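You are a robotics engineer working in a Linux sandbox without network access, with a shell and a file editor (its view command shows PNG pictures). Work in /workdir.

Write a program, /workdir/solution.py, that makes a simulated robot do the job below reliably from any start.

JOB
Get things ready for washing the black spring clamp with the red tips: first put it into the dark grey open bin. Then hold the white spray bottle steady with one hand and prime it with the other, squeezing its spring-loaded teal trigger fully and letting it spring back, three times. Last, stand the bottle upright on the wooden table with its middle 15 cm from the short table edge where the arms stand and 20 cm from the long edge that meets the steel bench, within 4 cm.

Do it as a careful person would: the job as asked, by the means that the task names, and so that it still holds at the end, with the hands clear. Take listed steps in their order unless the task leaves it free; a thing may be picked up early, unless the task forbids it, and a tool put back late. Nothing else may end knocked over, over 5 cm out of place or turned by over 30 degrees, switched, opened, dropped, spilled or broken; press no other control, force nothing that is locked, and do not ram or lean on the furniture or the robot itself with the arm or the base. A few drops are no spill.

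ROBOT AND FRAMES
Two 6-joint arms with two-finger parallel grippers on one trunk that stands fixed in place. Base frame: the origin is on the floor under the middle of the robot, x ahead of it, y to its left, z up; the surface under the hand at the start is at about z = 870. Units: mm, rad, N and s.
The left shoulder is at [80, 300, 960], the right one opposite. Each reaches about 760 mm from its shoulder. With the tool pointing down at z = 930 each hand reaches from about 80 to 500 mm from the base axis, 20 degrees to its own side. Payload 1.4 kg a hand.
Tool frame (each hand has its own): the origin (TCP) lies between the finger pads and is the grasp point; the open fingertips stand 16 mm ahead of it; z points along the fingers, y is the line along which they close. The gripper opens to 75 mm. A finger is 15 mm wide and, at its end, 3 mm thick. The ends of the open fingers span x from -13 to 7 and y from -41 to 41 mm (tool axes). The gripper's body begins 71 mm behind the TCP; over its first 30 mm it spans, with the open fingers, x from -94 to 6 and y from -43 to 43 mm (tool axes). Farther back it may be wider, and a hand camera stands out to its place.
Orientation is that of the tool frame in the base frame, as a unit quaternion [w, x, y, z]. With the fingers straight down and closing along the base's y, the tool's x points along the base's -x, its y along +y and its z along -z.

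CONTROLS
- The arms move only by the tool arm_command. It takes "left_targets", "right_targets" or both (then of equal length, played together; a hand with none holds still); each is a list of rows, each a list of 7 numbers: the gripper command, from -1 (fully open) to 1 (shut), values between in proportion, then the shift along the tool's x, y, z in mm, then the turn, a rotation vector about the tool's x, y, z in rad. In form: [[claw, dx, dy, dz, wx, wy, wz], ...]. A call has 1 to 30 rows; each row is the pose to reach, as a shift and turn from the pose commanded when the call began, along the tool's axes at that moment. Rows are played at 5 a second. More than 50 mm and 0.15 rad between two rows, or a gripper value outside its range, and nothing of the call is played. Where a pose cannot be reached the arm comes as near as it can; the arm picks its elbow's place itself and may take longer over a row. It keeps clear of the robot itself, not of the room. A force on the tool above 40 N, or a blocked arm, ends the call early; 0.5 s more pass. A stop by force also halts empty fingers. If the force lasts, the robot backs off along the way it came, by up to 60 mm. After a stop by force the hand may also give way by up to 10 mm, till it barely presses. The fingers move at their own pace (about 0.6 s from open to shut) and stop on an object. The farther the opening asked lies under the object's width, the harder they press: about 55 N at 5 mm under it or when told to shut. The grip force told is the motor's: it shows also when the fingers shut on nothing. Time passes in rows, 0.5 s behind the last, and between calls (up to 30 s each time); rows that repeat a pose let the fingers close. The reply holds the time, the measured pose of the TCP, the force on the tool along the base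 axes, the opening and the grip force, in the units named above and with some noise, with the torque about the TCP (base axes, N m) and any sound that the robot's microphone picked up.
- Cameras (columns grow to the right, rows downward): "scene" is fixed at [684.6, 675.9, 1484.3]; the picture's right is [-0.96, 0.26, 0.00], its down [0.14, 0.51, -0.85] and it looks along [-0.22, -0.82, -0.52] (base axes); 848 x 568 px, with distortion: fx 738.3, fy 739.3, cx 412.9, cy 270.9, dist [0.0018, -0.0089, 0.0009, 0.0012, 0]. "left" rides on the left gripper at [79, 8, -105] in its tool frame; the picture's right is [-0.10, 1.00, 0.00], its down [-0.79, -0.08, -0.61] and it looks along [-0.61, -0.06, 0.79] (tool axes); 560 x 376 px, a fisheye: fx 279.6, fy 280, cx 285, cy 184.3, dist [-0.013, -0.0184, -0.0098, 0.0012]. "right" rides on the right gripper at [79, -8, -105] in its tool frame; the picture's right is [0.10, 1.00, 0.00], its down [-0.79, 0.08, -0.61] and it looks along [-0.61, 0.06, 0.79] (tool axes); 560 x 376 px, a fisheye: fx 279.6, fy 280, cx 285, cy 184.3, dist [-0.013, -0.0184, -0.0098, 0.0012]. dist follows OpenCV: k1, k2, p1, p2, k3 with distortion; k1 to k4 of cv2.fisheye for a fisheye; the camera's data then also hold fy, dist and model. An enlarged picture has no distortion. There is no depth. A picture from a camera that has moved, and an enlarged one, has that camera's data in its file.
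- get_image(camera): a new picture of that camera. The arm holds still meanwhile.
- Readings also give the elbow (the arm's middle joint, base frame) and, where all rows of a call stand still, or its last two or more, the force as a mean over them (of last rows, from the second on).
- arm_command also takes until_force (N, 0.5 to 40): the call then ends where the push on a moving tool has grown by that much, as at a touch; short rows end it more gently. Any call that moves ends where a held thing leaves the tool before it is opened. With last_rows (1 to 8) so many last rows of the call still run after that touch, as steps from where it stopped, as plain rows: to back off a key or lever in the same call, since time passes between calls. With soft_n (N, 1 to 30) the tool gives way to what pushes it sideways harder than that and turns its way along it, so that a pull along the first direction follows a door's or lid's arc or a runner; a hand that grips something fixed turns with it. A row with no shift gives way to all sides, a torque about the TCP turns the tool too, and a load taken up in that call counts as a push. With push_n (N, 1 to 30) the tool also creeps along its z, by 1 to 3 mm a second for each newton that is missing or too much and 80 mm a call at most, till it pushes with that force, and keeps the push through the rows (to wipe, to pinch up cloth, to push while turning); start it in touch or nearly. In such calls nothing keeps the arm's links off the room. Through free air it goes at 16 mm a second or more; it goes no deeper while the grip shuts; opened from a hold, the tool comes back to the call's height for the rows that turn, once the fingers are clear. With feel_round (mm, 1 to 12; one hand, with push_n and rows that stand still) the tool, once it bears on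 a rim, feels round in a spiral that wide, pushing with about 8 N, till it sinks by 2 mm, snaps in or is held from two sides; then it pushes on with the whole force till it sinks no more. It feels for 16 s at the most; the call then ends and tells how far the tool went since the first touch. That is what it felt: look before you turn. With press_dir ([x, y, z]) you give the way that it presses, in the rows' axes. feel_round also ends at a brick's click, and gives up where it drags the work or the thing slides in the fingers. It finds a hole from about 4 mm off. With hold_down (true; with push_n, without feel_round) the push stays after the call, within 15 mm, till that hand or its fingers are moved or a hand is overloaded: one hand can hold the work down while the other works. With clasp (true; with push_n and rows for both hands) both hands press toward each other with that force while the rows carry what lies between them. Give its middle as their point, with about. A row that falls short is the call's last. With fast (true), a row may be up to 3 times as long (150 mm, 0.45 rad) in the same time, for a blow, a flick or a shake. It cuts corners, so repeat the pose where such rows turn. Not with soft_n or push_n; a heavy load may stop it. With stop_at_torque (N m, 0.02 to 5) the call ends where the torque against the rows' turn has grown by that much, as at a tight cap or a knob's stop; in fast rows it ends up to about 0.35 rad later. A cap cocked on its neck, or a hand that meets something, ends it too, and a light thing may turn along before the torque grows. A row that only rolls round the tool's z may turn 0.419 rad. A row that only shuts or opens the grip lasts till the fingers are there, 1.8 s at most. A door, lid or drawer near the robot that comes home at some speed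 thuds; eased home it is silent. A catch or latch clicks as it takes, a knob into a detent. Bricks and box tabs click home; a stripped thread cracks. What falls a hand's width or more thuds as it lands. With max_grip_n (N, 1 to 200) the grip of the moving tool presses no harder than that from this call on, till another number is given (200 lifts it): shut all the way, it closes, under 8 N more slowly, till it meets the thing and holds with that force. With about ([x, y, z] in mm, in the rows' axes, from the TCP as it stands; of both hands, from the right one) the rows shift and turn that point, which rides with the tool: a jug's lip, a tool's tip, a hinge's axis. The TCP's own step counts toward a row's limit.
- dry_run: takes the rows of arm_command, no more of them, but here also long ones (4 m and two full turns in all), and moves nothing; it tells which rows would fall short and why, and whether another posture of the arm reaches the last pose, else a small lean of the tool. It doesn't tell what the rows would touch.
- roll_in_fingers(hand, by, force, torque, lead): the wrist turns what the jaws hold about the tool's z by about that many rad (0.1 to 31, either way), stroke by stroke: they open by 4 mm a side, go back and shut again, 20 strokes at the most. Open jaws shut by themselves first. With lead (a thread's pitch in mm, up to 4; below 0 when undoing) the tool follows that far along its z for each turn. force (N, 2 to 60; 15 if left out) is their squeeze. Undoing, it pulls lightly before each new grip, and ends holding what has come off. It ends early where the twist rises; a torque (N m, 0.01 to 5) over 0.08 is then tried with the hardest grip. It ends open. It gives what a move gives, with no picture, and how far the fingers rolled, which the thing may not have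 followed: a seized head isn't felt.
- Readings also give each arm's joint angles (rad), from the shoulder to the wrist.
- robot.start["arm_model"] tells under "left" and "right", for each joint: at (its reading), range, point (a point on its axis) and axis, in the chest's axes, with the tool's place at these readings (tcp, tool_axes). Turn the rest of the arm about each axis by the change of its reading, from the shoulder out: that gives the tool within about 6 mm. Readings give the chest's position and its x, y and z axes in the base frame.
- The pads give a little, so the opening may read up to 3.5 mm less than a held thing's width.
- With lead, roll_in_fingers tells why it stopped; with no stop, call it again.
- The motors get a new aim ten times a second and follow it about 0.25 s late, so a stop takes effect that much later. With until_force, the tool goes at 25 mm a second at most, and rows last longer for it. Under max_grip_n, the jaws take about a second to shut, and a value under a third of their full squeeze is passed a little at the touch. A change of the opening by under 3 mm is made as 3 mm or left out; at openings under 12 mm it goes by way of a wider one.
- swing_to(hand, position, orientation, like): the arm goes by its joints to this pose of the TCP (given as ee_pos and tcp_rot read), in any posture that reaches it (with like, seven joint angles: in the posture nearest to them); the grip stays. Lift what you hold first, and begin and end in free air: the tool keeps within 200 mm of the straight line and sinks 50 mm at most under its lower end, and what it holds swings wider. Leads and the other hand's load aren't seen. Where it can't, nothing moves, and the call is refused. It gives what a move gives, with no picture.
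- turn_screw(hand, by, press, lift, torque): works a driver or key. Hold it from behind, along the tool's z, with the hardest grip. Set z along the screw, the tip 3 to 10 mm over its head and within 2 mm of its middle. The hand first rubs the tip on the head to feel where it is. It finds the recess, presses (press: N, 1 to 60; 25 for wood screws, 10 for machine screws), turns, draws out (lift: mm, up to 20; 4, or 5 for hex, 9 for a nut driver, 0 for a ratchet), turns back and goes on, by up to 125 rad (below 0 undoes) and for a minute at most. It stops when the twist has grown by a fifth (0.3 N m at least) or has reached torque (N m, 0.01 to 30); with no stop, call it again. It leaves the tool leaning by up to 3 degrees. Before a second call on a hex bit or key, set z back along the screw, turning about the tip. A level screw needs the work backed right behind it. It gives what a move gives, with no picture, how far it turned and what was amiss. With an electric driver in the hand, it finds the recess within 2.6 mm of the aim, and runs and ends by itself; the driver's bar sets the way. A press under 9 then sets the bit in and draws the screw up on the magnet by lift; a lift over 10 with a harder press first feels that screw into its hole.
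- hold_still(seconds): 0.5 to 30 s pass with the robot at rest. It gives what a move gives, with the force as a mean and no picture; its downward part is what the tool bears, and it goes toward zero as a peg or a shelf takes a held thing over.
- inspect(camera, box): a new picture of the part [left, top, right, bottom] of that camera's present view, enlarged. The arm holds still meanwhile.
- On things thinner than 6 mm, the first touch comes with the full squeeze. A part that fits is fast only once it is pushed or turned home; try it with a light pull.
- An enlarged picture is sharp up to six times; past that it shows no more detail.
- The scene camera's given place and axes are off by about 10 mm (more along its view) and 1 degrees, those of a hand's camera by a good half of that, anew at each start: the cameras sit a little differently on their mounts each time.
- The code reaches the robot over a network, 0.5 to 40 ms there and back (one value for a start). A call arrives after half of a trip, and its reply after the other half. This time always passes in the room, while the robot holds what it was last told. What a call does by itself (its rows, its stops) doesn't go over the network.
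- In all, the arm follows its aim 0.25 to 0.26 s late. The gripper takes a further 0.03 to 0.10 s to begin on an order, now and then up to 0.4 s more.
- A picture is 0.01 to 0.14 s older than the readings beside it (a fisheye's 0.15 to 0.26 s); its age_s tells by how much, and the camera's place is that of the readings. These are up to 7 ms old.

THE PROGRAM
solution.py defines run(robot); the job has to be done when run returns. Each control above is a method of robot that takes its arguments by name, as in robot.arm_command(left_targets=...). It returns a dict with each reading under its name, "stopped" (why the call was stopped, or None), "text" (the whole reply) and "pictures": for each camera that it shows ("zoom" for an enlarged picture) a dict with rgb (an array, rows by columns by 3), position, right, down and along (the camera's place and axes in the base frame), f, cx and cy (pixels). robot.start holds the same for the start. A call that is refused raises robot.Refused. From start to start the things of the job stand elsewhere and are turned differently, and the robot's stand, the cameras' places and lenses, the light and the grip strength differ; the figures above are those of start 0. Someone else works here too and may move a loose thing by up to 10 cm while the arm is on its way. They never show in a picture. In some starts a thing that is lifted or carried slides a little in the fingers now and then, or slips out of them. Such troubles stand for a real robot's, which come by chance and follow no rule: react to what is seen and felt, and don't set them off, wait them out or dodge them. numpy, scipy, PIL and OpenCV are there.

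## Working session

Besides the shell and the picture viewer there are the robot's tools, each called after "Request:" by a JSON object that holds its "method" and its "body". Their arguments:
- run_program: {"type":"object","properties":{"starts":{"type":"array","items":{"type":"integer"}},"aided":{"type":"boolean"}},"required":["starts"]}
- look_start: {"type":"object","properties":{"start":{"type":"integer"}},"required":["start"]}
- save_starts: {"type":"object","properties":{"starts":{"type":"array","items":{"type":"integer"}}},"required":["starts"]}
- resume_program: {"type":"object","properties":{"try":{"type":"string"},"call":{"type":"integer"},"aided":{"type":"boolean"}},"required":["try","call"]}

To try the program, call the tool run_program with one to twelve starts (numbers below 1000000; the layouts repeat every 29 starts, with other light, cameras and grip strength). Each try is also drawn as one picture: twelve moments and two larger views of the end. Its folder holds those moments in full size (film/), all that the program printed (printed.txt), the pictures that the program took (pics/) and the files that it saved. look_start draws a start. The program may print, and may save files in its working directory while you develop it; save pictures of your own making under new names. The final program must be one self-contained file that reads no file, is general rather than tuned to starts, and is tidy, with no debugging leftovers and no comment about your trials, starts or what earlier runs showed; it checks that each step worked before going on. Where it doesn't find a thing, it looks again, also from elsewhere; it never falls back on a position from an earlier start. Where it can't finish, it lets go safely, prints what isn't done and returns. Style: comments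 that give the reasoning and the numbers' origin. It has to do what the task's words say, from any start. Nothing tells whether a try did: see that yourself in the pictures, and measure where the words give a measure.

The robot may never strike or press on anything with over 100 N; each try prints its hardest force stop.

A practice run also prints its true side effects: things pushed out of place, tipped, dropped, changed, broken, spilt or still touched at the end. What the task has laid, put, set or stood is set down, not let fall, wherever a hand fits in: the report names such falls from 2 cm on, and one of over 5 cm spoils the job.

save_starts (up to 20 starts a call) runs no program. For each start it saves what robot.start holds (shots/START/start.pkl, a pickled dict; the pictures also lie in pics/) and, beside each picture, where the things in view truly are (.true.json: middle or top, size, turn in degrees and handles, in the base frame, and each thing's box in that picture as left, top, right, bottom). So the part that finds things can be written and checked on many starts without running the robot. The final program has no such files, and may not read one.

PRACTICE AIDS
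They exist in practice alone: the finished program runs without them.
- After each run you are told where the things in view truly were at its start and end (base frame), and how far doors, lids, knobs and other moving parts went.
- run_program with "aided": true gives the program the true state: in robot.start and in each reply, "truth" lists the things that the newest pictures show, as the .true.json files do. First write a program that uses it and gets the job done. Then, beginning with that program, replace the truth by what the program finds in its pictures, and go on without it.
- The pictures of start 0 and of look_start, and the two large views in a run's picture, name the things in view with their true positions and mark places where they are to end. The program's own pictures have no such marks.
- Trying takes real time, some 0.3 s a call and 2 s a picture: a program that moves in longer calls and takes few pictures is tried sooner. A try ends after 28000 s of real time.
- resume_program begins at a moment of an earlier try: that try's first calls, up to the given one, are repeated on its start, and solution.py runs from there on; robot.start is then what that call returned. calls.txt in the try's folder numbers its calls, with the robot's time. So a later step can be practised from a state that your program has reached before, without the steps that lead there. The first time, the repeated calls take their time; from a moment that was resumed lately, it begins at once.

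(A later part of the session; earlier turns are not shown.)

Request:
{"method": "run_program", "body": {"starts": [151,152,155,156,157,158,159,160,161,162]}}

```text
start 151: the program ran to its end; ended at 244 s after 95 calls; force stops 0; side effects: none; picture: runs/050_start151/film.png
truly, at the start (base frame, mm): spring clamp middle [749.0, 220.0, 879.0], turned 80.0 degrees; parts bin middle [705.0, 44.0, 910.0], turned 99.0 degrees; spray bottle middle [668.0, -120.0, 1005.0], turned 0.0 degrees; spray bottle trigger middle [631.0, -120.0, 1095.0], turned to -0.0 degrees (shut 0.0, open 20.0); work table middle [2000.0, 140.0, 435.0], turned 0.0 degrees; hold-down block middle [618.0, 225.0, 900.0], turned 10.0 degrees; routing jig middle [570.0, 555.0, 895.0], turned -2.0 degrees; hold-down block middle [808.0, 310.0, 900.0], turned 170.0 degrees; hex key middle [819.0, -336.0, 872.0], turned 0.0 degrees; wood screw middle [812.0, -235.0, 873.0], turned 30.0 degrees; hex nut middle [820.0, -270.0, 874.0], turned 20.0 degrees; hex nut middle [817.0, -200.0, 874.0], turned 0.0 degrees; wood screw middle [825.0, -360.0, 873.0], turned 4.0 degrees
truly, at the end (base frame, mm): spring clamp middle [721.0, 54.0, 898.0], turned -49.0 degrees; parts bin middle [705.0, 42.0, 910.0], turned 99.0 degrees; spray bottle middle [605.0, -203.0, 1005.0], turned 2.0 degrees; spray bottle trigger middle [568.0, -204.0, 1095.0], turned to -0.0 degrees (shut 0.0, open 20.0); work table middle [2000.0, 140.0, 435.0], turned 0.0 degrees; hold-down block middle [618.0, 225.0, 900.0], turned 10.0 degrees; routing jig middle [570.0, 555.0, 895.0], turned -2.0 degrees; hold-down block middle [808.0, 310.0, 900.0], turned 170.0 degrees; hex key middle [819.0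, -336.0, 872.0], turned 0.0 degrees; wood screw middle [812.0, -235.0, 873.0], turned 30.0 degrees; hex nut middle [820.0, -270.0, 874.0], turned 20.0 degrees
truly, parts that move: spray bottle trigger turns from 0 (shut) to 20 (open) degrees: -0 at the start, -0 to 20 on the way, -0 at the end
Done: the clamp is in the bin, and the bottle is primed and stands in its place.

start 152: the program ran to its end; ended at 228 s after 89 calls; force stops 0; side effects: none; picture: runs/050_start152/film.png
truly, at the start (base frame, mm): spring clamp middle [747.0, 220.0, 879.0], turned 80.0 degrees; parts bin middle [699.0, 10.0, 910.0], turned -2.0 degrees; spray bottle middle [668.0, -120.0, 1005.0], turned 0.0 degrees; spray bottle trigger middle [631.0, -120.0, 1095.0], turned to -0.0 degrees (shut 0.0, open 20.0); work table middle [2000.0, 140.0, 435.0], turned 0.0 degrees; hold-down block middle [616.0, 225.0, 900.0], turned 10.0 degrees; routing jig middle [570.0, 555.0, 895.0], turned -2.0 degrees; hold-down block middle [806.0, 310.0, 900.0], turned 170.0 degrees; hex key middle [819.0, -336.0, 872.0], turned 0.0 degrees; wood screw middle [812.0, -235.0, 873.0], turned 30.0 degrees; hex nut middle [820.0, -270.0, 874.0], turned 20.0 degrees; hex nut middle [817.0, -200.0, 874.0], turned 0.0 degrees; wood screw middle [825.0, -360.0, 873.0], turned 4.0 degrees
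truly, at the end (base frame, mm): parts bin middle [704.0, 10.0, 910.0], turned -3.0 degrees; spray bottle middle [594.0, -194.0, 1005.0], turned 1.0 degrees; spray bottle trigger middle [558.0, -195.0, 1095.0], turned to -0.0 degrees (shut 0.0, open 20.0); work table middle [2000.0, 140.0, 435.0], turned 0.0 degrees; hold-down block middle [616.0, 225.0, 900.0], turned 10.0 degrees; routing jig middle [570.0, 555.0, 895.0], turned -2.0 degrees; hold-down block middle [806.0, 310.0, 900.0], turned 170.0 degrees; hex key middle [819.0, -336.0, 872.0], turned 0.0 degrees; wood screw middle [812.0, -235.0, 873.0], turned 30.0 degrees; hex nut middle [820.0, -270.0, 874.0], turned 20.0 degrees
truly, parts that move: spray bottle trigger turns from 0 (shut) to 20 (open) degrees: -0 at the start, -0 to 20 on the way, -0 at the end
Done: the clamp is in the bin, and the bottle is primed and stands in its place.

start 155: the program ran to its end; ended at 231 s after 91 calls; force stops 0; side effects: none; picture: runs/050_start155/film.png
truly, at the start (base frame, mm): spring clamp middle [684.0, 140.0, 879.0], turned 7.0 degrees; parts bin middle [525.0, 12.0, 910.0], turned 92.0 degrees; spray bottle middle [668.0, -70.0, 1005.0], turned 0.0 degrees; spray bottle trigger middle [631.0, -70.0, 1095.0], turned to -0.0 degrees (shut 0.0, open 20.0); work table middle [2000.0, 190.0, 435.0], turned 0.0 degrees; hold-down block middle [569.0, 236.0, 900.0], turned 10.0 degrees; hold-down block middle [750.0, 316.0, 900.0], turned 170.0 degrees; routing jig middle [570.0, 605.0, 895.0], turned -2.0 degrees; parts tub middle [795.0, 206.0, 895.0], turned 3.0 degrees; hex key middle [819.0, -286.0, 872.0], turned 0.0 degrees; wood screw middle [825.0, -310.0, 873.0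], turned 4.0 degrees; hex nut middle [820.0, -220.0, 874.0], turned 20.0 degrees; wood screw middle [812.0, -185.0, 873.0], turned 30.0 degrees; hex nut middle [817.0, -150.0, 874.0], turned 0.0 degrees
truly, at the end (base frame, mm): spring clamp middle [532.0, 6.0, 883.0], turned 1.0 degrees; parts bin middle [525.0, 12.0, 910.0], turned 92.0 degrees; spray bottle middle [605.0, -148.0, 1005.0], turned 3.0 degrees; spray bottle trigger middle [568.0, -149.0, 1095.0], turned to -0.0 degrees (shut 0.0, open 20.0); work table middle [2000.0, 190.0, 435.0], turned 0.0 degrees; hold-down block middle [569.0, 236.0, 900.0], turned 10.0 degrees; hold-down block middle [750.0, 316.0, 900.0], turned 170.0 degrees; routing jig middle [570.0, 605.0, 895.0], turned -2.0 degrees; hex key middle [819.0, -286.0, 872.0], turned 0.0 degrees; parts tub middle [795.0, 206.0, 895.0], turned 3.0 degrees; hex nut middle [820.0, -220.0, 874.0], turned 20.0 degrees; wood screw middle [812.0, -185.0, 873.0], turned 30.0 degrees; wood screw middle [825.0, -310.0, 873.0], turned 4.0 degrees
truly, parts that move: spray bottle trigger turns from 0 (shut) to 20 (open) degrees: -0 at the start, -0 to 20 on the way, -0 at the end
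Done: the clamp is in the bin, and the bottle is primed and stands in its place.

start 156: the program ran to its end; ended at 352 s after 145 calls; force stops 0; side effects: none; picture: runs/050_start156/film.png
truly, at the start (base frame, mm): spring clamp middle [764.0, 270.0, 879.0], turned 80.0 degrees; parts bin middle [677.0, 106.0, 910.0], turned 35.0 degrees; spray bottle middle [668.0, -70.0, 1005.0], turned 0.0 degrees; spray bottle trigger middle [631.0, -70.0, 1095.0], turned to -0.0 degrees (shut 0.0, open 20.0); work table middle [2000.0, 190.0, 435.0], turned 0.0 degrees; hold-down block middle [633.0, 275.0, 900.0], turned 10.0 degrees; routing jig middle [570.0, 605.0, 895.0], turned -2.0 degrees; hex key middle [819.0, -286.0, 872.0], turned 0.0 degrees; hold-down block middle [823.0, 360.0, 900.0], turned 170.0 degrees; wood screw middle [825.0, -310.0, 873.0], turned 4.0 degrees; hex nut middle [820.0, -220.0, 874.0], turned 20.0 degrees; wood screw middle [812.0, -185.0, 873.0], turned 30.0 degrees; hex nut middle [817.0, -150.0, 874.0], turned 0.0 degrees
truly, at the end (base frame, mm): spring clamp middle [713.0, 340.0, 879.0], turned 60.0 degrees; parts bin middle [677.0, 106.0, 910.0], turned 35.0 degrees; spray bottle middle [668.0, -70.0, 1005.0], turned 0.0 degrees; spray bottle trigger middle [631.0, -70.0, 1095.0], turned to -0.0 degrees (shut 0.0, open 20.0); work table middle [2000.0, 190.0, 435.0], turned 0.0 degrees; hold-down block middle [630.0, 274.0, 900.0], turned 12.0 degrees; routing jig middle [570.0, 605.0, 895.0], turned -2.0 degrees; hex key middle [819.0, -286.0, 872.0], turned 0.0 degrees; hold-down block middle [828.0, 361.0, 900.0], turned 174.0 degrees
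truly, parts that move: spray bottle trigger turns from 0 (shut) to 20 (open) degrees: -0 at the start, -0 to -0 on the way, -0 at the end
Trouble: stopped in row 6 (left hand): the held thing left the tool; the commanded pose is now the measured one.
Trouble: the left hand cannot get at the clamp.
Trouble: the left hand cannot get at the clamp.
Trouble: the left hand cannot get at the clamp.
Trouble: the left hand cannot get at the clamp.
Trouble: the left hand cannot get at the clamp.
Trouble: the left hand cannot get at the clamp.
Trouble: the left hand cannot get at the clamp.
Trouble: the left hand cannot get at the clamp.
Trouble: the left hand cannot get at the clamp.
Not done: putting the clamp into the bin; priming the bottle; standing the bottle in its place.

start 157: the program ran to its end; ended at 346 s after 124 calls; force stops 0; side effects: none; picture: runs/050_start157/film.png
truly, at the start (base frame, mm): spring clamp middle [691.0, 178.0, 879.0], turned 80.0 degrees; parts bin middle [522.0, 24.0, 910.0], turned -101.0 degrees; spray bottle middle [668.0, -120.0, 1005.0], turned 0.0 degrees; spray bottle trigger middle [631.0, -120.0, 1095.0], turned to -0.0 degrees (shut 0.0, open 20.0); work table middle [2000.0, 140.0, 435.0], turned 0.0 degrees; hold-down block middle [560.0, 183.0, 900.0], turned 10.0 degrees; routing jig middle [570.0, 555.0, 895.0], turned -2.0 degrees; hold-down block middle [750.0, 268.0, 900.0], turned 170.0 degrees; wood screw middle [812.0, -235.0, 873.0], turned 30.0 degrees; parts tub middle [795.0, 158.0, 895.0], turned 3.0 degrees; hex nut middle [820.0, -270.0, 874.0], turned 20.0 degrees; hex nut middle [817.0, -200.0, 874.0], turned 0.0 degrees
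truly, at the end (base frame, mm): spring clamp middle [691.0, 178.0, 879.0], turned 80.0 degrees; parts bin middle [522.0, 24.0, 910.0], turned -101.0 degrees; spray bottle middle [668.0, -120.0, 1005.0], turned 0.0 degrees; spray bottle trigger middle [631.0, -120.0, 1095.0], turned to -0.0 degrees (shut 0.0, open 20.0); work table middle [2000.0, 140.0, 435.0], turned 0.0 degrees; hold-down block middle [560.0, 183.0, 900.0], turned 10.0 degrees; routing jig middle [570.0, 555.0, 895.0], turned -2.0 degrees; hold-down block middle [750.0, 268.0, 900.0], turned 170.0 degrees; parts tub middle [795.0, 158.0, 895.0], turned 3.0 degrees; wood screw middle [812.0, -235.0, 873.0], turned 30.0 degrees; hex nut middle [820.0, -270.0, 874.0], turned 20.0 degrees; hex nut middle [817.0, -200.0, 874.0], turned 0.0 degrees
truly, parts that move: spray bottle trigger turns from 0 (shut) to 20 (open) degrees: -0 at the start, -0 to -0 on the way, -0 at the end
Trouble: the clamp is not where it was.
Trouble: the clamp is not where it was.
Trouble: the clamp is not where it was.
Trouble: the clamp is not where it was.
Trouble: the hand has come down on something.
Trouble: the hand has come down on something.
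Trouble: the clamp is not where it was.
Trouble: the clamp is not where it was.
Trouble: the clamp is not where it was.
Trouble: the clamp is not where it was.
Not done: putting the clamp into the bin; priming the bottle; standing the bottle in its place.

start 158: the program ran to its end; ended at 271 s after 107 calls; force stops 0; side effects: none; picture: runs/050_start158/film.png
truly, at the start (base frame, mm): spring clamp middle [691.0, 257.0, 879.0], turned 80.0 degrees; parts bin middle [610.0, 14.0, 910.0], turned 86.0 degrees; spray bottle middle [668.0, -120.0, 1005.0], turned 0.0 degrees; spray bottle trigger middle [631.0, -120.0, 1095.0], turned to -0.0 degrees (shut 0.0, open 20.0); work table middle [2000.0, 140.0, 435.0], turned 0.0 degrees; hold-down block middle [560.0, 262.0, 900.0], turned 10.0 degrees; routing jig middle [570.0, 555.0, 895.0], turned -2.0 degrees; hold-down block middle [750.0, 347.0, 900.0], turned 170.0 degrees; parts tub middle [795.0, 237.0, 895.0], turned 3.0 degrees; hex key middle [819.0, -336.0, 872.0], turned 0.0 degrees; wood screw middle [812.0, -235.0, 873.0], turned 30.0 degrees; hex nut middle [820.0, -270.0, 874.0], turned 20.0 degrees; hex nut middle [817.0, -200.0, 874.0], turned 0.0 degrees; wood screw middle [825.0, -360.0, 873.0], turned 4.0 degrees
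truly, at the end (base frame, mm): spring clamp middle [631.0, 11.0, 883.0], turned 0.0 degrees; parts bin middle [610.0, 14.0, 910.0], turned 86.0 degrees; spray bottle middle [597.0, -204.0, 1005.0], turned 1.0 degrees; spray bottle trigger middle [560.0, -204.0, 1095.0], turned to -0.0 degrees (shut 0.0, open 20.0); work table middle [2000.0, 140.0, 435.0], turned 0.0 degrees; hold-down block middle [560.0, 262.0, 900.0], turned 10.0 degrees; routing jig middle [570.0, 555.0, 895.0], turned -2.0 degrees; hold-down block middle [750.0, 347.0, 900.0], turned 170.0 degrees; parts tub middle [800.0, 236.0, 895.0], turned 0.0 degrees; hex key middle [819.0, -336.0, 872.0], turned 0.0 degrees; wood screw middle [812.0, -235.0, 873.0], turned 30.0 degrees; hex nut middle [820.0, -270.0, 874.0], turned 20.0 degrees; hex nut middle [817.0, -200.0, 874.0], turned 0.0 degrees; wood screw middle [825.0, -360.0, 873.0], turned 4.0 degrees
truly, parts that move: spray bottle trigger turns from 0 (shut) to 20 (open) degrees: -0 at the start, -0 to 20 on the way, -0 at the end
Trouble: stopped in row 9 (right hand): the held thing left the tool; the commanded pose is now the measured one.
Done: the clamp is in the bin, and the bottle is primed and stands in its place.

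start 159: the program ran to its end; ended at 464 s after 154 calls; force stops 0; side effects: none; picture: runs/050_start159/film.png
truly, at the start (base frame, mm): spring clamp middle [806.0, 223.0, 879.0], turned -3.0 degrees; parts bin middle [613.0, 85.0, 910.0], turned -170.0 degrees; spray bottle middle [768.0, -20.0, 1005.0], turned 0.0 degrees; spray bottle trigger middle [731.0, -20.0, 1095.0], turned to -0.0 degrees (shut 0.0, open 20.0); work table middle [2100.0, 240.0, 435.0], turned 0.0 degrees; hold-down block middle [660.0, 288.0, 900.0], turned 10.0 degrees
truly, at the end (base frame, mm): spring clamp middle [683.0, 195.0, 879.0], turned 36.0 degrees; parts bin middle [608.0, 82.0, 910.0], turned -169.0 degrees; spray bottle middle [768.0, -20.0, 1005.0], turned 0.0 degrees; spray bottle trigger middle [731.0, -20.0, 1095.0], turned to -0.0 degrees (shut 0.0, open 20.0); work table middle [2100.0, 240.0, 435.0], turned 0.0 degrees; hold-down block middle [660.0, 289.0, 900.0], turned 11.0 degrees
truly, parts that move: spray bottle trigger turns from 0 (shut) to 20 (open) degrees: -0 at the start, -0 to -0 on the way, -0 at the end
Trouble: the clamp is not where it was.
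Trouble: the clamp is not where it was.
Trouble: the clamp is not where it was.
Trouble: the clamp is not where it was.
Trouble: the clamp is not where it was.
Trouble: the clamp is not where it was.
Trouble: the clamp is not where it was.
Trouble: the clamp is not where it was.
Trouble: the clamp is not where it was.
Trouble: the clamp is not where it was.
Not done: putting the clamp into the bin; priming the bottle; standing the bottle in its place.

start 160: the program ran to its end; ended at 215 s after 83 calls; force stops 0; side effects: none; picture: runs/050_start160/film.png
truly, at the start (base frame, mm): spring clamp middle [691.0, 208.0, 879.0], turned 80.0 degrees; parts bin middle [687.0, 12.0, 910.0], turned 140.0 degrees; spray bottle middle [668.0, -170.0, 1005.0], turned 0.0 degrees; spray bottle trigger middle [631.0, -170.0, 1095.0], turned to -0.0 degrees (shut 0.0, open 20.0); work table middle [2000.0, 90.0, 435.0], turned 0.0 degrees; hold-down block middle [560.0, 213.0, 900.0], turned 10.0 degrees; routing jig middle [570.0, 505.0, 895.0], turned -2.0 degrees; hold-down block middle [750.0, 298.0, 900.0], turned 170.0 degrees; parts tub middle [795.0, 188.0, 895.0], turned 3.0 degrees; wood screw middle [812.0, -285.0, 873.0], turned 30.0 degrees; hex key middle [819.0, -386.0, 872.0], turned 0.0 degrees; hex nut middle [817.0, -250.0, 874.0], turned 0.0 degrees; hex nut middle [820.0, -320.0, 874.0], turned 20.0 degrees; wood screw middle [825.0, -410.0, 873.0], turned 4.0 degrees
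truly, at the end (base frame, mm): spring clamp middle [681.0, -1.0, 883.0], turned 56.0 degrees; parts bin middle [687.0, 12.0, 910.0], turned 140.0 degrees; spray bottle middle [598.0, -243.0, 1005.0], turned 0.0 degrees; spray bottle trigger middle [562.0, -243.0, 1095.0], turned to -0.0 degrees (shut 0.0, open 20.0); work table middle [2000.0, 90.0, 435.0], turned 0.0 degrees; hold-down block middle [560.0, 213.0, 900.0], turned 10.0 degrees; routing jig middle [570.0, 505.0, 895.0], turned -2.0 degrees; hold-down block middle [750.0, 298.0, 900.0], turned 170.0 degrees; parts tub middle [801.0, 187.0, 895.0], turned -2.0 degrees; wood screw middle [812.0, -285.0, 873.0], turned 30.0 degrees; hex nut middle [817.0, -250.0, 874.0], turned 0.0 degrees; hex key middle [819.0, -386.0, 872.0], turned 0.0 degrees; hex nut middle [820.0, -320.0, 874.0], turned 20.0 degrees
truly, parts that move: spray bottle trigger turns from 0 (shut) to 20 (open) degrees: -0 at the start, -0 to 20 on the way, -0 at the end
Done: the clamp is in the bin, and the bottle is primed and stands in its place.

start 161: the program ran to its end; ended at 209 s after 83 calls; force stops 0; side effects: none; picture: runs/050_start161/film.png
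truly, at the start (base frame, mm): spring clamp middle [691.0, 131.0, 879.0], turned 80.0 degrees; parts bin middle [632.0, -7.0, 910.0], turned 2.0 degrees; spray bottle middle [668.0, -170.0, 1005.0], turned 0.0 degrees; spray bottle trigger middle [631.0, -170.0, 1095.0], turned to -0.0 degrees (shut 0.0, open 20.0); work table middle [2000.0, 90.0, 435.0], turned 0.0 degrees; hold-down block middle [560.0, 136.0, 900.0], turned 10.0 degrees; routing jig middle [570.0, 505.0, 895.0], turned -2.0 degrees; hold-down block middle [750.0, 221.0, 900.0], turned 170.0 degrees; wood screw middle [812.0, -285.0, 873.0], turned 30.0 degrees; hex key middle [819.0, -386.0, 872.0], turned 0.0 degrees; hex nut middle [817.0, -250.0, 874.0], turned 0.0 degrees; hex nut middle [820.0, -320.0, 874.0], turned 20.0 degrees; parts tub middle [795.0, 111.0, 895.0], turned 3.0 degrees; wood screw middle [825.0, -410.0, 873.0], turned 4.0 degrees
truly, at the end (base frame, mm): spring clamp middle [636.0, -14.0, 883.0], turned 86.0 degrees; parts bin middle [632.0, -7.0, 910.0], turned 2.0 degrees; spray bottle middle [589.0, -253.0, 1005.0], turned -5.0 degrees; spray bottle trigger middle [552.0, -250.0, 1095.0], turned to -0.0 degrees (shut 0.0, open 20.0); work table middle [2000.0, 90.0, 435.0], turned 0.0 degrees; hold-down block middle [560.0, 136.0, 900.0], turned 10.0 degrees; routing jig middle [570.0, 505.0, 895.0], turned -2.0 degrees; hold-down block middle [750.0, 221.0, 900.0], turned 170.0 degrees; wood screw middle [812.0, -285.0, 873.0], turned 30.0 degrees; hex nut middle [817.0, -250.0, 874.0], turned 0.0 degrees; hex key middle [819.0, -386.0, 872.0], turned 0.0 degrees; hex nut middle [820.0, -320.0, 874.0], turned 20.0 degrees
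truly, parts that move: spray bottle trigger turns from 0 (shut) to 20 (open) degrees: -0 at the start, -0 to 20 on the way, -0 at the end
Done: the clamp is in the bin, and the bottle is primed and stands in its place.

start 162: the program ran to its end; ended at 243 s after 93 calls; force stops 0; side effects: none; picture: runs/050_start162/film.png
truly, at the start (base frame, mm): spring clamp middle [691.0, 268.0, 879.0], turned 80.0 degrees; parts bin middle [571.0, 108.0, 910.0], turned 176.0 degrees; spray bottle middle [668.0, -120.0, 1005.0], turned 0.0 degrees; spray bottle trigger middle [631.0, -120.0, 1095.0], turned to -0.0 degrees (shut 0.0, open 20.0); work table middle [2000.0, 140.0, 435.0], turned 0.0 degrees; hold-down block middle [560.0, 273.0, 900.0], turned 10.0 degrees; routing jig middle [570.0, 555.0, 895.0], turned -2.0 degrees; hold-down block middle [750.0, 358.0, 900.0], turned 170.0 degrees; parts tub middle [795.0, 248.0, 895.0], turned 3.0 degrees; hex key middle [819.0, -336.0, 872.0], turned 0.0 degrees; wood screw middle [812.0, -235.0, 873.0], turned 30.0 degrees; hex nut middle [820.0, -270.0, 874.0], turned 20.0 degrees; hex nut middle [817.0, -200.0, 874.0], turned 0.0 degrees; wood screw middle [825.0, -360.0, 873.0], turned 4.0 degrees
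truly, at the end (base frame, mm): spring clamp middle [567.0, 89.0, 883.0], turned 127.0 degrees; parts bin middle [571.0, 108.0, 910.0], turned 176.0 degrees; spray bottle middle [596.0, -192.0, 1005.0], turned 9.0 degrees; spray bottle trigger middle [560.0, -198.0, 1095.0], turned to -0.0 degrees (shut 0.0, open 20.0); work table middle [2000.0, 140.0, 435.0], turned 0.0 degrees; hold-down block middle [560.0, 273.0, 900.0], turned 10.0 degrees; routing jig middle [570.0, 555.0, 895.0], turned -2.0 degrees; hold-down block middle [750.0, 358.0, 900.0], turned 170.0 degrees; parts tub middle [804.0, 247.0, 895.0], turned -5.0 degrees; hex key middle [819.0, -336.0, 872.0], turned 0.0 degrees; wood screw middle [812.0, -235.0, 873.0], turned 30.0 degrees; hex nut middle [820.0, -270.0, 874.0], turned 20.0 degrees; hex nut middle [817.0, -200.0, 874.0], turned 0.0 degrees
truly, parts that move: spray bottle trigger turns from 0 (shut) to 20 (open) degrees: -0 at the start, -0 to 20 on the way, -0 at the end
Done: the clamp is in the bin, and the bottle is primed and stands in its place.
```

```bash
cd /workdir; ls dev/src; wc -l dev/src/*; ls runs | tail -15
```

```text
00_head.py
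10_kin.py
20_shapes.py
25_models.py
27_hand.py
30_view.py
35_world.py
36_table.py
37_mount.py
40_arm.py
42_hand.py
45_room.py
50_sight.py
55_plan.py
60_job.py
exp_motion.py
    27 dev/src/00_head.py
   146 dev/src/10_kin.py
   110 dev/src/20_shapes.py
    36 dev/src/25_models.py
    51 dev/src/27_hand.py
   117 dev/src/30_view.py
   251 dev/src/35_world.py
    49 dev/src/36_table.py
    28 dev/src/37_mount.py
   118 dev/src/40_arm.py
    94 dev/src/42_hand.py
    75 dev/src/45_room.py
   116 dev/src/50_sight.py
   400 dev/src/55_plan.py
   371 dev/src/60_job.py
    37 dev/src/exp_motion.py
  2026 total
048_start153
048_start154
049_start141
049_start151
049_start152
050_start151
050_start152
050_start155
050_start156
050_start157
050_start158
050_start159
050_start160
050_start161
050_start162
```

```bash
cd /workdir; cat dev/src/50_sight.py
```

```text
# ---------------------------------------------------------------- looking

class Sight:
    """Keeps the world and the hands' errors up to date from pictures."""

    def __init__(self, robot, hands):
        self.robot, self.hands, self.world, self.wood = robot, hands, World(), {}
        self.known = set()  # the things that showed when they were last looked for
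        self.off_table = set()  # those that are not looked for, as they are in hand or put away
        self.enough = dict.fromkeys(THINGS, 0.6)  # the share of a thing's outline that has to match, to act on it
        self.world.put("scene", Body(camera_pose(robot.start["pictures"]["scene"])), spread(10, 1))

    def take_off(self, name):
        self.world.forget(name)
        self.known.discard(name)
        self.off_table.add(name)

    def snap(self, camera, carrier, mount):
        view = View(self.robot.get_image(camera=camera)["pictures"][camera], carrier, mount, self.wood.get(camera))
        self.wood[camera] = view.wood
        return view

    def take(self, hand=None):
        """A new view from a hand or else from the scene camera."""
        world, name = self.world, hand.side if hand else "scene"
        if hand and name in world:
            # The readings' error changes with the posture, by some 3 mm and a degree over a short way.
            distance, angle = gap(world[name], hand.T)
            way = min(distance + 200 * angle, 700)
            world.bodies[name].T = hand.T
            world.loosen(name, spread(2 + 0.015 * way, 0.5 + 0.004 * way))
        elif hand:
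            world.put(name, Body(hand.T), spread(8, 3))
        world.screens = []
        for other in self.hands:
            if other is hand:
                world.screens += [(shape, world.bodies[name], T) for shape, T in hand.parts(2, with_camera=False)]
            else:
                world.screens += [(shape, Body(other.T), T) for shape, T in other.parts(6 if hand else 12)]
                world.screens += [(shape, Body(T), np.eye(4)) for shape, T in zip(LINKS, other.kin.links(other.q))]
        return self.snap(name, world.bodies[name], hand.mount if hand else np.eye(4))

    def find(self, view, name):
        """Look for a thing: first round its last place if it had one, as others move things by up to 10 cm.
        If it does not show, it is still reckoned with where it was."""
        world, (shape, key, period) = self.world, THINGS[name]
        before, last = world.snapshot(), [world[name]] if name in world else []
        world.forget(name)
        # More of the outline has to be there for a block, as any dark patch is a little like one, and for a far jump.
        enough = 0.75 if shape is BLOCK else 0.5
        nearby = [(np.repeat(T[:2, 3], 2) + [-180, 180, -180, 180], enough) for T in last]
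        for area, share in nearby + [(WORK_AREA, 0.75 if last else enough)]:
            candidates = last + world.search(view, shape, key, period, area)
            # It takes more of its outline to give up a known place than to make a first guess.
            if world.adopt(view, name, shape, candidates, share, 60 if last else 20):
                return True
        world.restore(before)
        return False

    def look(self, hand=None, target=None, aligned=False):
        """Take a picture and fit the camera and the things to it. Gives the view and the things that it shows
        where they are now held to be. aligned: the hand has seen the target from close by already."""
        world, view = self.world, self.take(hand)
        if aligned and len(world.contour(view, target)[0]) < 25:
            return view, set()  # something near blocks the view, so this picture could only mislead
        for name in world.things():
            # Anything may have been nudged. The target is to go by this picture more than by earlier ones.
            mm, degrees = (5, 4) if name == target else (0.5, 0.3)
            world.loosen(name, spread((mm, mm, 0), (0, 0, degrees)))
        before, trusted = world.snapshot(), world.things()
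        while True:
            if hand:
                world.align(view, trusted, hand.side)
            world.fit(view, trusted, (12, 9, 6, 4, 3, 3))
            shown = {name: world.support(view, name) for name in trusted}
            shown = {name: share for name, (share, count) in shown.items() if count >= 25}
            worst = min(shown, key=shown.get, default=None)
            if worst is None or shown[worst] > (self.enough[worst] if worst == target else 0.4):
                break
            # It has been moved or is too near to be matched. It must not pull the camera along, by its own
            # outline or by where it cuts those of others.
            trusted.remove(worst)
            world.restore(before)
            if hand and target not in (None, worst):
                body = world.bodies[worst]
                world.screens.append((blind(body.shape.corners, 6), body, np.eye(4)))
        # A hand on its way to a target sees too little of the other things to find them. It leaves them to the
        # scene camera.
        missing = [name for name in THINGS if name not in shown and name not in self.off_table
                   and (name == target or name not in trusted and not (hand and target))]
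        astray = set(world.things()) - set(trusted) - set(missing)
        shown = set(shown) | {name for name in missing if self.find(view, name)}
        self.known = (self.known - set(missing)) | shown
        if hand and shown:
            hand.seen_at(view.carrier.T)
        if astray:
            self.look()
        return view, shown

    def look_at_load(self, hand):
        """Fit the clamp's pose in the jaws. Its outline is easily confused with that of the bin behind it, so each
        fit stays close to a way in which it can sit there: askew within its taper, and perhaps tipped."""
        held, fingers, best = hand.load[1], Body(hand.T), 0.45
        view = self.snap(hand.side, fingers, hand.mount)
        for tipped, skew in product((0, -0.2, 0.2, -0.4, 0.4), (None, -0.12, 0, 0.12)):
            world = World()
            world.screens = [(hand_shape(round(hand.width), 1, False), fingers, np.eye(4))]
            world.put("hand", fingers, spread(0.1, 0.05))
            start = pose(turn(1, tipped), PAD) @ shift(*-PAD) @ pinched(held, skew)
            world.put("clamp", Body(fingers.T @ start, CLAMP), spread(1.5, 2))
            world.fit(view, ["clamp"], (12, 9, 6, 4, 3, 3))
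            share, count = world.support(view, "clamp")
            if share > best + 0.05 + 0.3 * abs(tipped) and count >= 25:
                best, hand.load = share, (CLAMP, inverse(fingers.T) @ world["clamp"])
```

```bash
cd /workdir; cat dev/src/60_job.py
```

```text
# ---------------------------------------------------------------- the job
GOAL_TOLERANCE = 20.0  # half of what is allowed; the rest is for the error in finding the edges
STROKES = 3
TRIES = 10
CLAMP_WEIGHT, BOTTLE_WEIGHT = 1.0, 10.0  # N, from how far they bend the arm
CLAMP_GRIP = 40.0  # N; the fingertips have only a small patch of it to hold on to
DRAG_PRESS = 4.0  # N; enough for the fingertips to hold it better than the table does
HOP_HEIGHT = 10.0  # the bottle is carried this low, so that a slip does no harm
SQUEEZED = 42.0, 53.0  # opening with the trigger home: 63 from collar to trigger, less 12 to 18 of stroke


def lookout(x, y, height=160.0, heading=0.0, dip=1.3):
    """A hand's pose over the near end of the table, from where its camera overlooks it."""
    return pose(aimed(heading, dip), [x, y, TABLE_Z + height])


class Job:
    """The left hand takes the clamp and works the trigger; the right one holds and carries the bottle."""

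    def __init__(self, robot):
        self.hands = self.left, self.right = Hand(robot, "left"), Hand(robot, "right")
        self.sight = Sight(robot, self.hands)
        self.world = self.sight.world
        self.plan = Planner(self.world, self.hands)
        self.picked_at = None
        self.at_bottle = []  # the hands whose fingers are round it
        self.strokes = 0

    # ---- getting about

    def travel(self, hand, T):
        hand.follow(self.plan.route(hand, hand.joints(T)), 22.0 if hand.load else 32.0)

    def park(self, hand):
        self.travel(hand, self.plan.clear_of_all(hand, lookout(410, hand.kin.root[1]), 30))

    def close_in(self, hand, name, planner, stations):
        """Go toward a thing by stations, each a function of the planned pose. At each, look at the thing and
        plan anew; if it has been moved meanwhile, begin again with the first. Gives the last plan."""
        plan, stage, seen = planner(hand), 0, False
        for _ in range(len(stations) + 5):
            if plan.cost > FEASIBLE:
                raise Failed(f"the {hand.side} hand cannot get at the {name}")
            if stage == len(stations):
                if not seen:
                    # The scene camera has just vouched for it, so it may only show poorly from here.
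                    self.sight.enough[name] = max(0.44, self.sight.enough[name] - 0.08)
                    raise Failed(f"the {hand.side} hand does not see the {name}")
                return plan
            self.travel(hand, stations[stage](plan.pose))
            if hand.load:
                self.check_clamp()
            elif abs(hand.width - plan.opening) > 3:
                hand.grip(plan.opening)
            seen |= self.look_at(hand, name, seen)
            earlier, plan = plan, planner(hand, plan)
            distance, angle = gap(earlier.pose, plan.pose)
            kept = distance < 25 and angle < 0.25 and abs(plan.opening - earlier.opening) < 3
            stage, seen = (stage + 1, seen) if kept else (0, False)
        raise Failed(f"the {name} does not keep still")

    def set_back(self, hand, back, wanted):
        """A station so far back from a pose, on the level, and then as low as leaves the wanted clearance.
        The load stays over the table, in case it slips."""
        def station(T):
            ahead = T[:2, 2] / np.linalg.norm(T[:2, 2])
            to_edge = (inverse(self.plan.corner) @ T @ hand.load[1])[0, 3]
            way = np.clip((to_edge - 45) / max(ahead[0], 0.1), 0, back)
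            return self.plan.clear_of_all(hand, shift(*-way * ahead, 30) @ T, wanted)

        return station

    # ---- looking

    def see(self, hand, name):
        if name not in self.sight.look(hand, name)[1]:
            raise Failed(f"the {name} is not where it was")

    def look_at(self, hand, name, aligned=False):
        """Whether the hand sees a thing. If not, the scene camera has to."""
        seen = name in self.sight.look(hand, name, aligned)[1]
        if not seen:
            self.see(None, name)
        return seen

    def check_unmoved(self, hand, name):
        """A last look before acting on a thing, since it may have been moved while the hand was on its way."""
        planned = self.world[name]
        if name not in self.sight.look(hand, name, aligned=True)[1]:
            self.sight.look(None, name)
        if gap(planned, self.world[name])[0] > 12:
            raise Failed(f"the {name} has been moved")

    def look_from(self, hand, T, name=None):
        self.travel(hand, self.plan.clear_of_all(hand, T, 30))
        return self.sight.look(hand, name)

    def find_corner(self):
        """Measure the table's corner, which the scene camera does not always see."""
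        self.right.grip(0)  # shut jaws hide less
        for y, heading in ((-230, 0.1), (-150, 0.1), (-330, 0.0)):
            view, shown = self.look_from(self.right, lookout(410, y, heading=heading))
            corner, clarity = table_corner(self.world, view)
            if shown and clarity > 0.45:
                self.plan.corner = corner
                return self.park(self.right)
        raise Failed("the table's edges do not show")

    def seek(self, name):
        """Unless a thing's place is known, look for it from one place after another."""
        if name in self.sight.known or name in self.sight.look(target=name)[1]:
            return
        if name == "bottle":  # it is tall and may stand anywhere, so the hand stays short of the table
            places = [(self.right, lookout(350, y, 245, heading, 1.0)) for y, heading in ((-250, 0.1), (-130, -0.1))]
        else:
            places = [(self.left, lookout(470, 240, 220, -0.15, 1.13)), (self.right, lookout(410, -200, 220, 0.4, 1.1)),
                      (self.left, lookout(490, 370, 180, -0.5, 1.05)), (self.left, lookout(430, 100, 190, -0.3, 1.1))]
        for hand, T in places:
            shown = self.look_from(hand, T, name)[1]
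            if name in self.sight.known or name != "bottle":
                self.park(hand)
            if name in shown:
                return
        raise Failed(f"the {name} is nowhere to be seen")

    def survey(self):
        self.sight.look()
        for hand in self.hands:
            if hand.T[2, 3] < TABLE_Z + 60:
                hand.swing(hand.raised(hand.q, 80))
        self.find_corner()
        self.look_from(self.left, lookout(500, 240, 190, -0.15, 1.13))

    # ---- the clamp

    def bin_clamp(self):
        self.seek("bottle")
        self.seek("bin")
        # A clamp that has been picked up and is gone from the jaws may be in the bin already.
        if not (self.left.load or self.picked_at and self.clamp_is_in_bin()):
            self.seek("clamp")
            self.pick_clamp()
        if self.left.load:
            self.lay_clamp()
            if not self.clamp_is_in_bin():
                raise Failed("the clamp does not show in the bin")
        self.sight.take_off("clamp")

    def pick_clamp(self):
        hand = self.left

        def behind(T):
            return self.plan.clear_of_all(hand, T @ shift(z=-60), 28, up=50)

        while True:
            plan = self.close_in(hand, "clamp", self.plan.pinch_or_drag, (behind, lambda T: hand.above(T, 35)))
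            hand.glide(hand.above(plan.pose, 28))
            if plan.end is None:
                self.plan.pinches_tried.append(plan.choice[:2])
            if hand.lower(plan.pose) > (7 if plan.end is None else 9):
                raise Failed("the hand has come down on something")
            self.check_unmoved(hand, "clamp")
            if plan.end is None:
                return self.pinch_clamp(plan)
            self.drag_clamp(plan)
            self.travel(hand, behind(plan.end))
            self.look_at(hand, "clamp")

    def drag_clamp(self, plan):
        hand, (along, askew, _, (drawn, *_)) = self.left, plan.choice
        self.plan.drags_left -= 1
        hand.hop(partial(blend, hand.T, plan.end), -DRAG_PRESS, -3)
        self.world.put("clamp", Body(self.plan.dragged(*np.array([[along, askew, 0.8 * drawn]]).T)[0], CLAMP), STANDING)
        hand.swing(hand.raised(hand.q, 50), 12)

    def pinch_clamp(self, plan):
        hand = self.left
        hand.grip(0, CLAMP_GRIP)
        if hand.width < 4:
            hand.grip(plan.opening)
            raise Failed("the jaws have missed the clamp")
        hand.load, hand.weight = (CLAMP, pinched(inverse(hand.T) @ self.world["clamp"])), CLAMP_WEIGHT
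        self.picked_at = plan
        self.sight.take_off("clamp")
        hand.swing(hand.raised(hand.q, 70), 12)

    def check_clamp(self):
        """See that the clamp is still in the jaws, and how it sits there now."""
        if self.left.width < 4:
            raise Failed("the clamp has slipped out")
        self.sight.look_at_load(self.left)

    def lay_clamp(self):
        hand = self.left
        self.check_clamp()
        stations = self.set_back(hand, 110, 30), self.set_back(hand, 40, 20)
        plan = self.close_in(hand, "bin", self.plan.release, stations)
        high = self.bring_down(plan)
        self.check_unmoved(hand, "bin")
        if high > 12 and self.plan.wall_margin < 12:
            self.plan.wall_margin += 4
            raise Failed("the clamp has come down on the bin's rim")
        self.let_go(plan)

    def bring_down(self, plan):
        self.travel(self.left, self.left.above(plan.pose, 85))
        return self.left.lower(plan.pose)

    def let_go(self, plan):
        hand = self.left
        self.unload()
        hand.grip(plan.opening)
        hand.swing(hand.raised(hand.q, 110), 12)

    def unload(self):
        """The clamp is out of the jaws, so it is to be looked for again."""
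        self.left.load, self.left.weight = None, 0.0
        self.sight.off_table.discard("clamp")

    def clamp_is_in_bin(self):
        """Ask the scene camera, then the left hand, and unless the clamp shows elsewhere the right one too."""
        return (clamp_shows(self.world, self.sight.look()[0]) or self.look_into_bin(self.left)
                or "clamp" not in self.sight.known and self.look_into_bin(self.right))

    def look_into_bin(self, hand):
        hand.grip(0)
        self.travel(hand, self.plan.viewpoint(hand, self.world["bin"][:3, 3]))
        there = clamp_shows(self.world, self.sight.look(hand, "bin")[0])
        self.park(hand)
        return there

    # ---- the bottle

    def reach_for_bottle(self, hand, planner, stand_offs):
        """Bring a hand's open jaws round the bottle, along their own axis."""
        stations = [lambda T: self.plan.clear_of_all(hand, T @ shift(z=-stand_offs[0]), 25)]
        stations += [lambda T, back=back: T @ shift(z=-back) for back in stand_offs[1:]]
        plan = self.close_in(hand, "bottle", planner, stations)
        self.at_bottle.append(hand)
        hand.glide(plan.pose, 10)
        return plan.pose

    def leave_bottle(self, hand):
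        if hand in self.at_bottle:
            hand.grip(FULL_OPENING)
            hand.glide(hand.T @ shift(z=-STAND_OFF - 30))
            self.at_bottle.remove(hand)

    def take_bottle(self):
        hand = self.right
        if hand in self.at_bottle:
            return
        self.seek("bottle")
        hand.settle(self.reach_for_bottle(hand, self.plan.head_grip, (STAND_OFF + 30, 40)))
        self.check_unmoved(hand, "bottle")
        # Gently at first, so that the hand gives way rather than the bottle.
        hand.grip(0, 10)
        hand.grip(0, 200)
        self.check_bottle()

    def check_bottle(self):
        if abs(self.right.width - 2 * HEAD_HALF_WIDTH) > 6:
            raise Failed("the bottle's head is not in the jaws")

    def carry_bottle(self, plan):
        """Stand the held bottle on a spot and let go of it, so that it settles flat on its base."""
        hand, shares = self.right, np.linspace(0, 1, 40)
        if plan.cost > FEASIBLE:
            raise Failed("there is no room for the bottle")
        way = partial(self.plan.carrying, hand, plan.pose, plan.choice)
        poses, places = way(shares), self.plan.on_way(plan.pose, plan.choice, shares)
        try:
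            hand.hop(way, BOTTLE_WEIGHT, HOP_HEIGHT)
        finally:
            # If it slips out, it stands about as far along the way as the hand has come.
            nearest = np.argmin(np.linalg.norm((poses - hand.T)[:, :2, 3], axis=1))
            self.world.put("bottle", Body(places[nearest], BOTTLE), STANDING)
            self.sight.known.discard("bottle")
        self.check_bottle()
        hand.grip(hand.width + 6)  # only so far at first, as it still has to rock back onto its base
        self.leave_bottle(hand)
        self.see(hand, "bottle")

    def prime_bottle(self):
        """The bottle stands out of the left hand's reach, so the right one first brings it nearer."""
        if self.strokes == STROKES:
            return
        self.park(self.left)
        self.take_bottle()
        plan = self.plan.priming_spot(self.right, self.left)
        if plan:
            self.carry_bottle(plan)
            self.take_bottle()
        self.plan.spots_tried.append(self.world["bottle"][:3, 3])
        hand = self.left
        T = self.reach_for_bottle(hand, self.plan.squeeze, (STAND_OFF + 60, STAND_OFF, 30))
        while self.strokes < STROKES:
            hand.settle(T)
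            self.check_bottle()
            with suppress(Failed):  # a finger may slip off; the stroke counts if the trigger has gone home before that
                hand.grip(0, 45)  # well over what a pump takes
            full = hand.clicked or SQUEEZED[0] < hand.width < SQUEEZED[1]
            self.strokes += full
            hand.grip(FULL_OPENING)
            if not full:
                raise Failed("the trigger has not gone home")
        self.leave_bottle(hand)

    def stand_bottle(self):
        self.park(self.left)
        self.take_bottle()
        plan = self.plan.last_spot(self.right)
        self.carry_bottle(plan)
        self.park(self.right)
        self.sight.known.discard("bottle")
        self.seek("bottle")
        goal = apply(self.plan.corner, GOAL)
        off, meant = (np.linalg.norm(T[:3, 3] - goal) for T in (self.world["bottle"], plan.pose))
        if off > max(GOAL_TOLERANCE, meant + 5):
            raise Failed("the bottle stands off its place")

    # ---- when something goes wrong

    def recover(self):
        """Get both hands clear and look over the table again."""
        for hand in self.hands:
            self.leave_bottle(hand)
        hand = self.left
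        if hand.load:
            hand.grip(0, CLAMP_GRIP)
            if hand.width < 4:
                self.unload()
        if hand.T[2, 3] < TABLE_Z + 120:
            hand.swing(hand.raised(hand.q, TABLE_Z + 130 - hand.T[2, 3]), 12)
        self.sight.look()
        self.seek("bottle")
        for hand in self.hands:
            self.park(hand)
        self.sight.look()

    def give_up(self):
        """A clamp still in hand goes back where it lay."""
        self.recover()
        if self.left.load:
            self.bring_down(self.picked_at)
            self.let_go(self.picked_at)
            self.park(self.left)


def succeeds(*actions):
    try:
        for action in actions:
            action()
    except Failed as trouble:
        print(f"Trouble: {trouble}.")
        return False
    return True


def run(robot):
    job = Job(robot)
    steps = [(job.survey, "finding the table's edges"), (job.bin_clamp, "putting the clamp into the bin"),
             (job.prime_bottle, "priming the bottle"), (job.stand_bottle, "standing the bottle in its place")]
    for done, (step, _) in enumerate(steps):
        if not (succeeds(step) or any(succeeds(job.recover, step) for _ in range(TRIES - 1))):
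            succeeds(job.give_up)
            print("Not done: " + "; ".join(words for _, words in steps[done:]) + ".")
            return
    print("Done: the clamp is in the bin, and the bottle is primed and stands in its place.")
```

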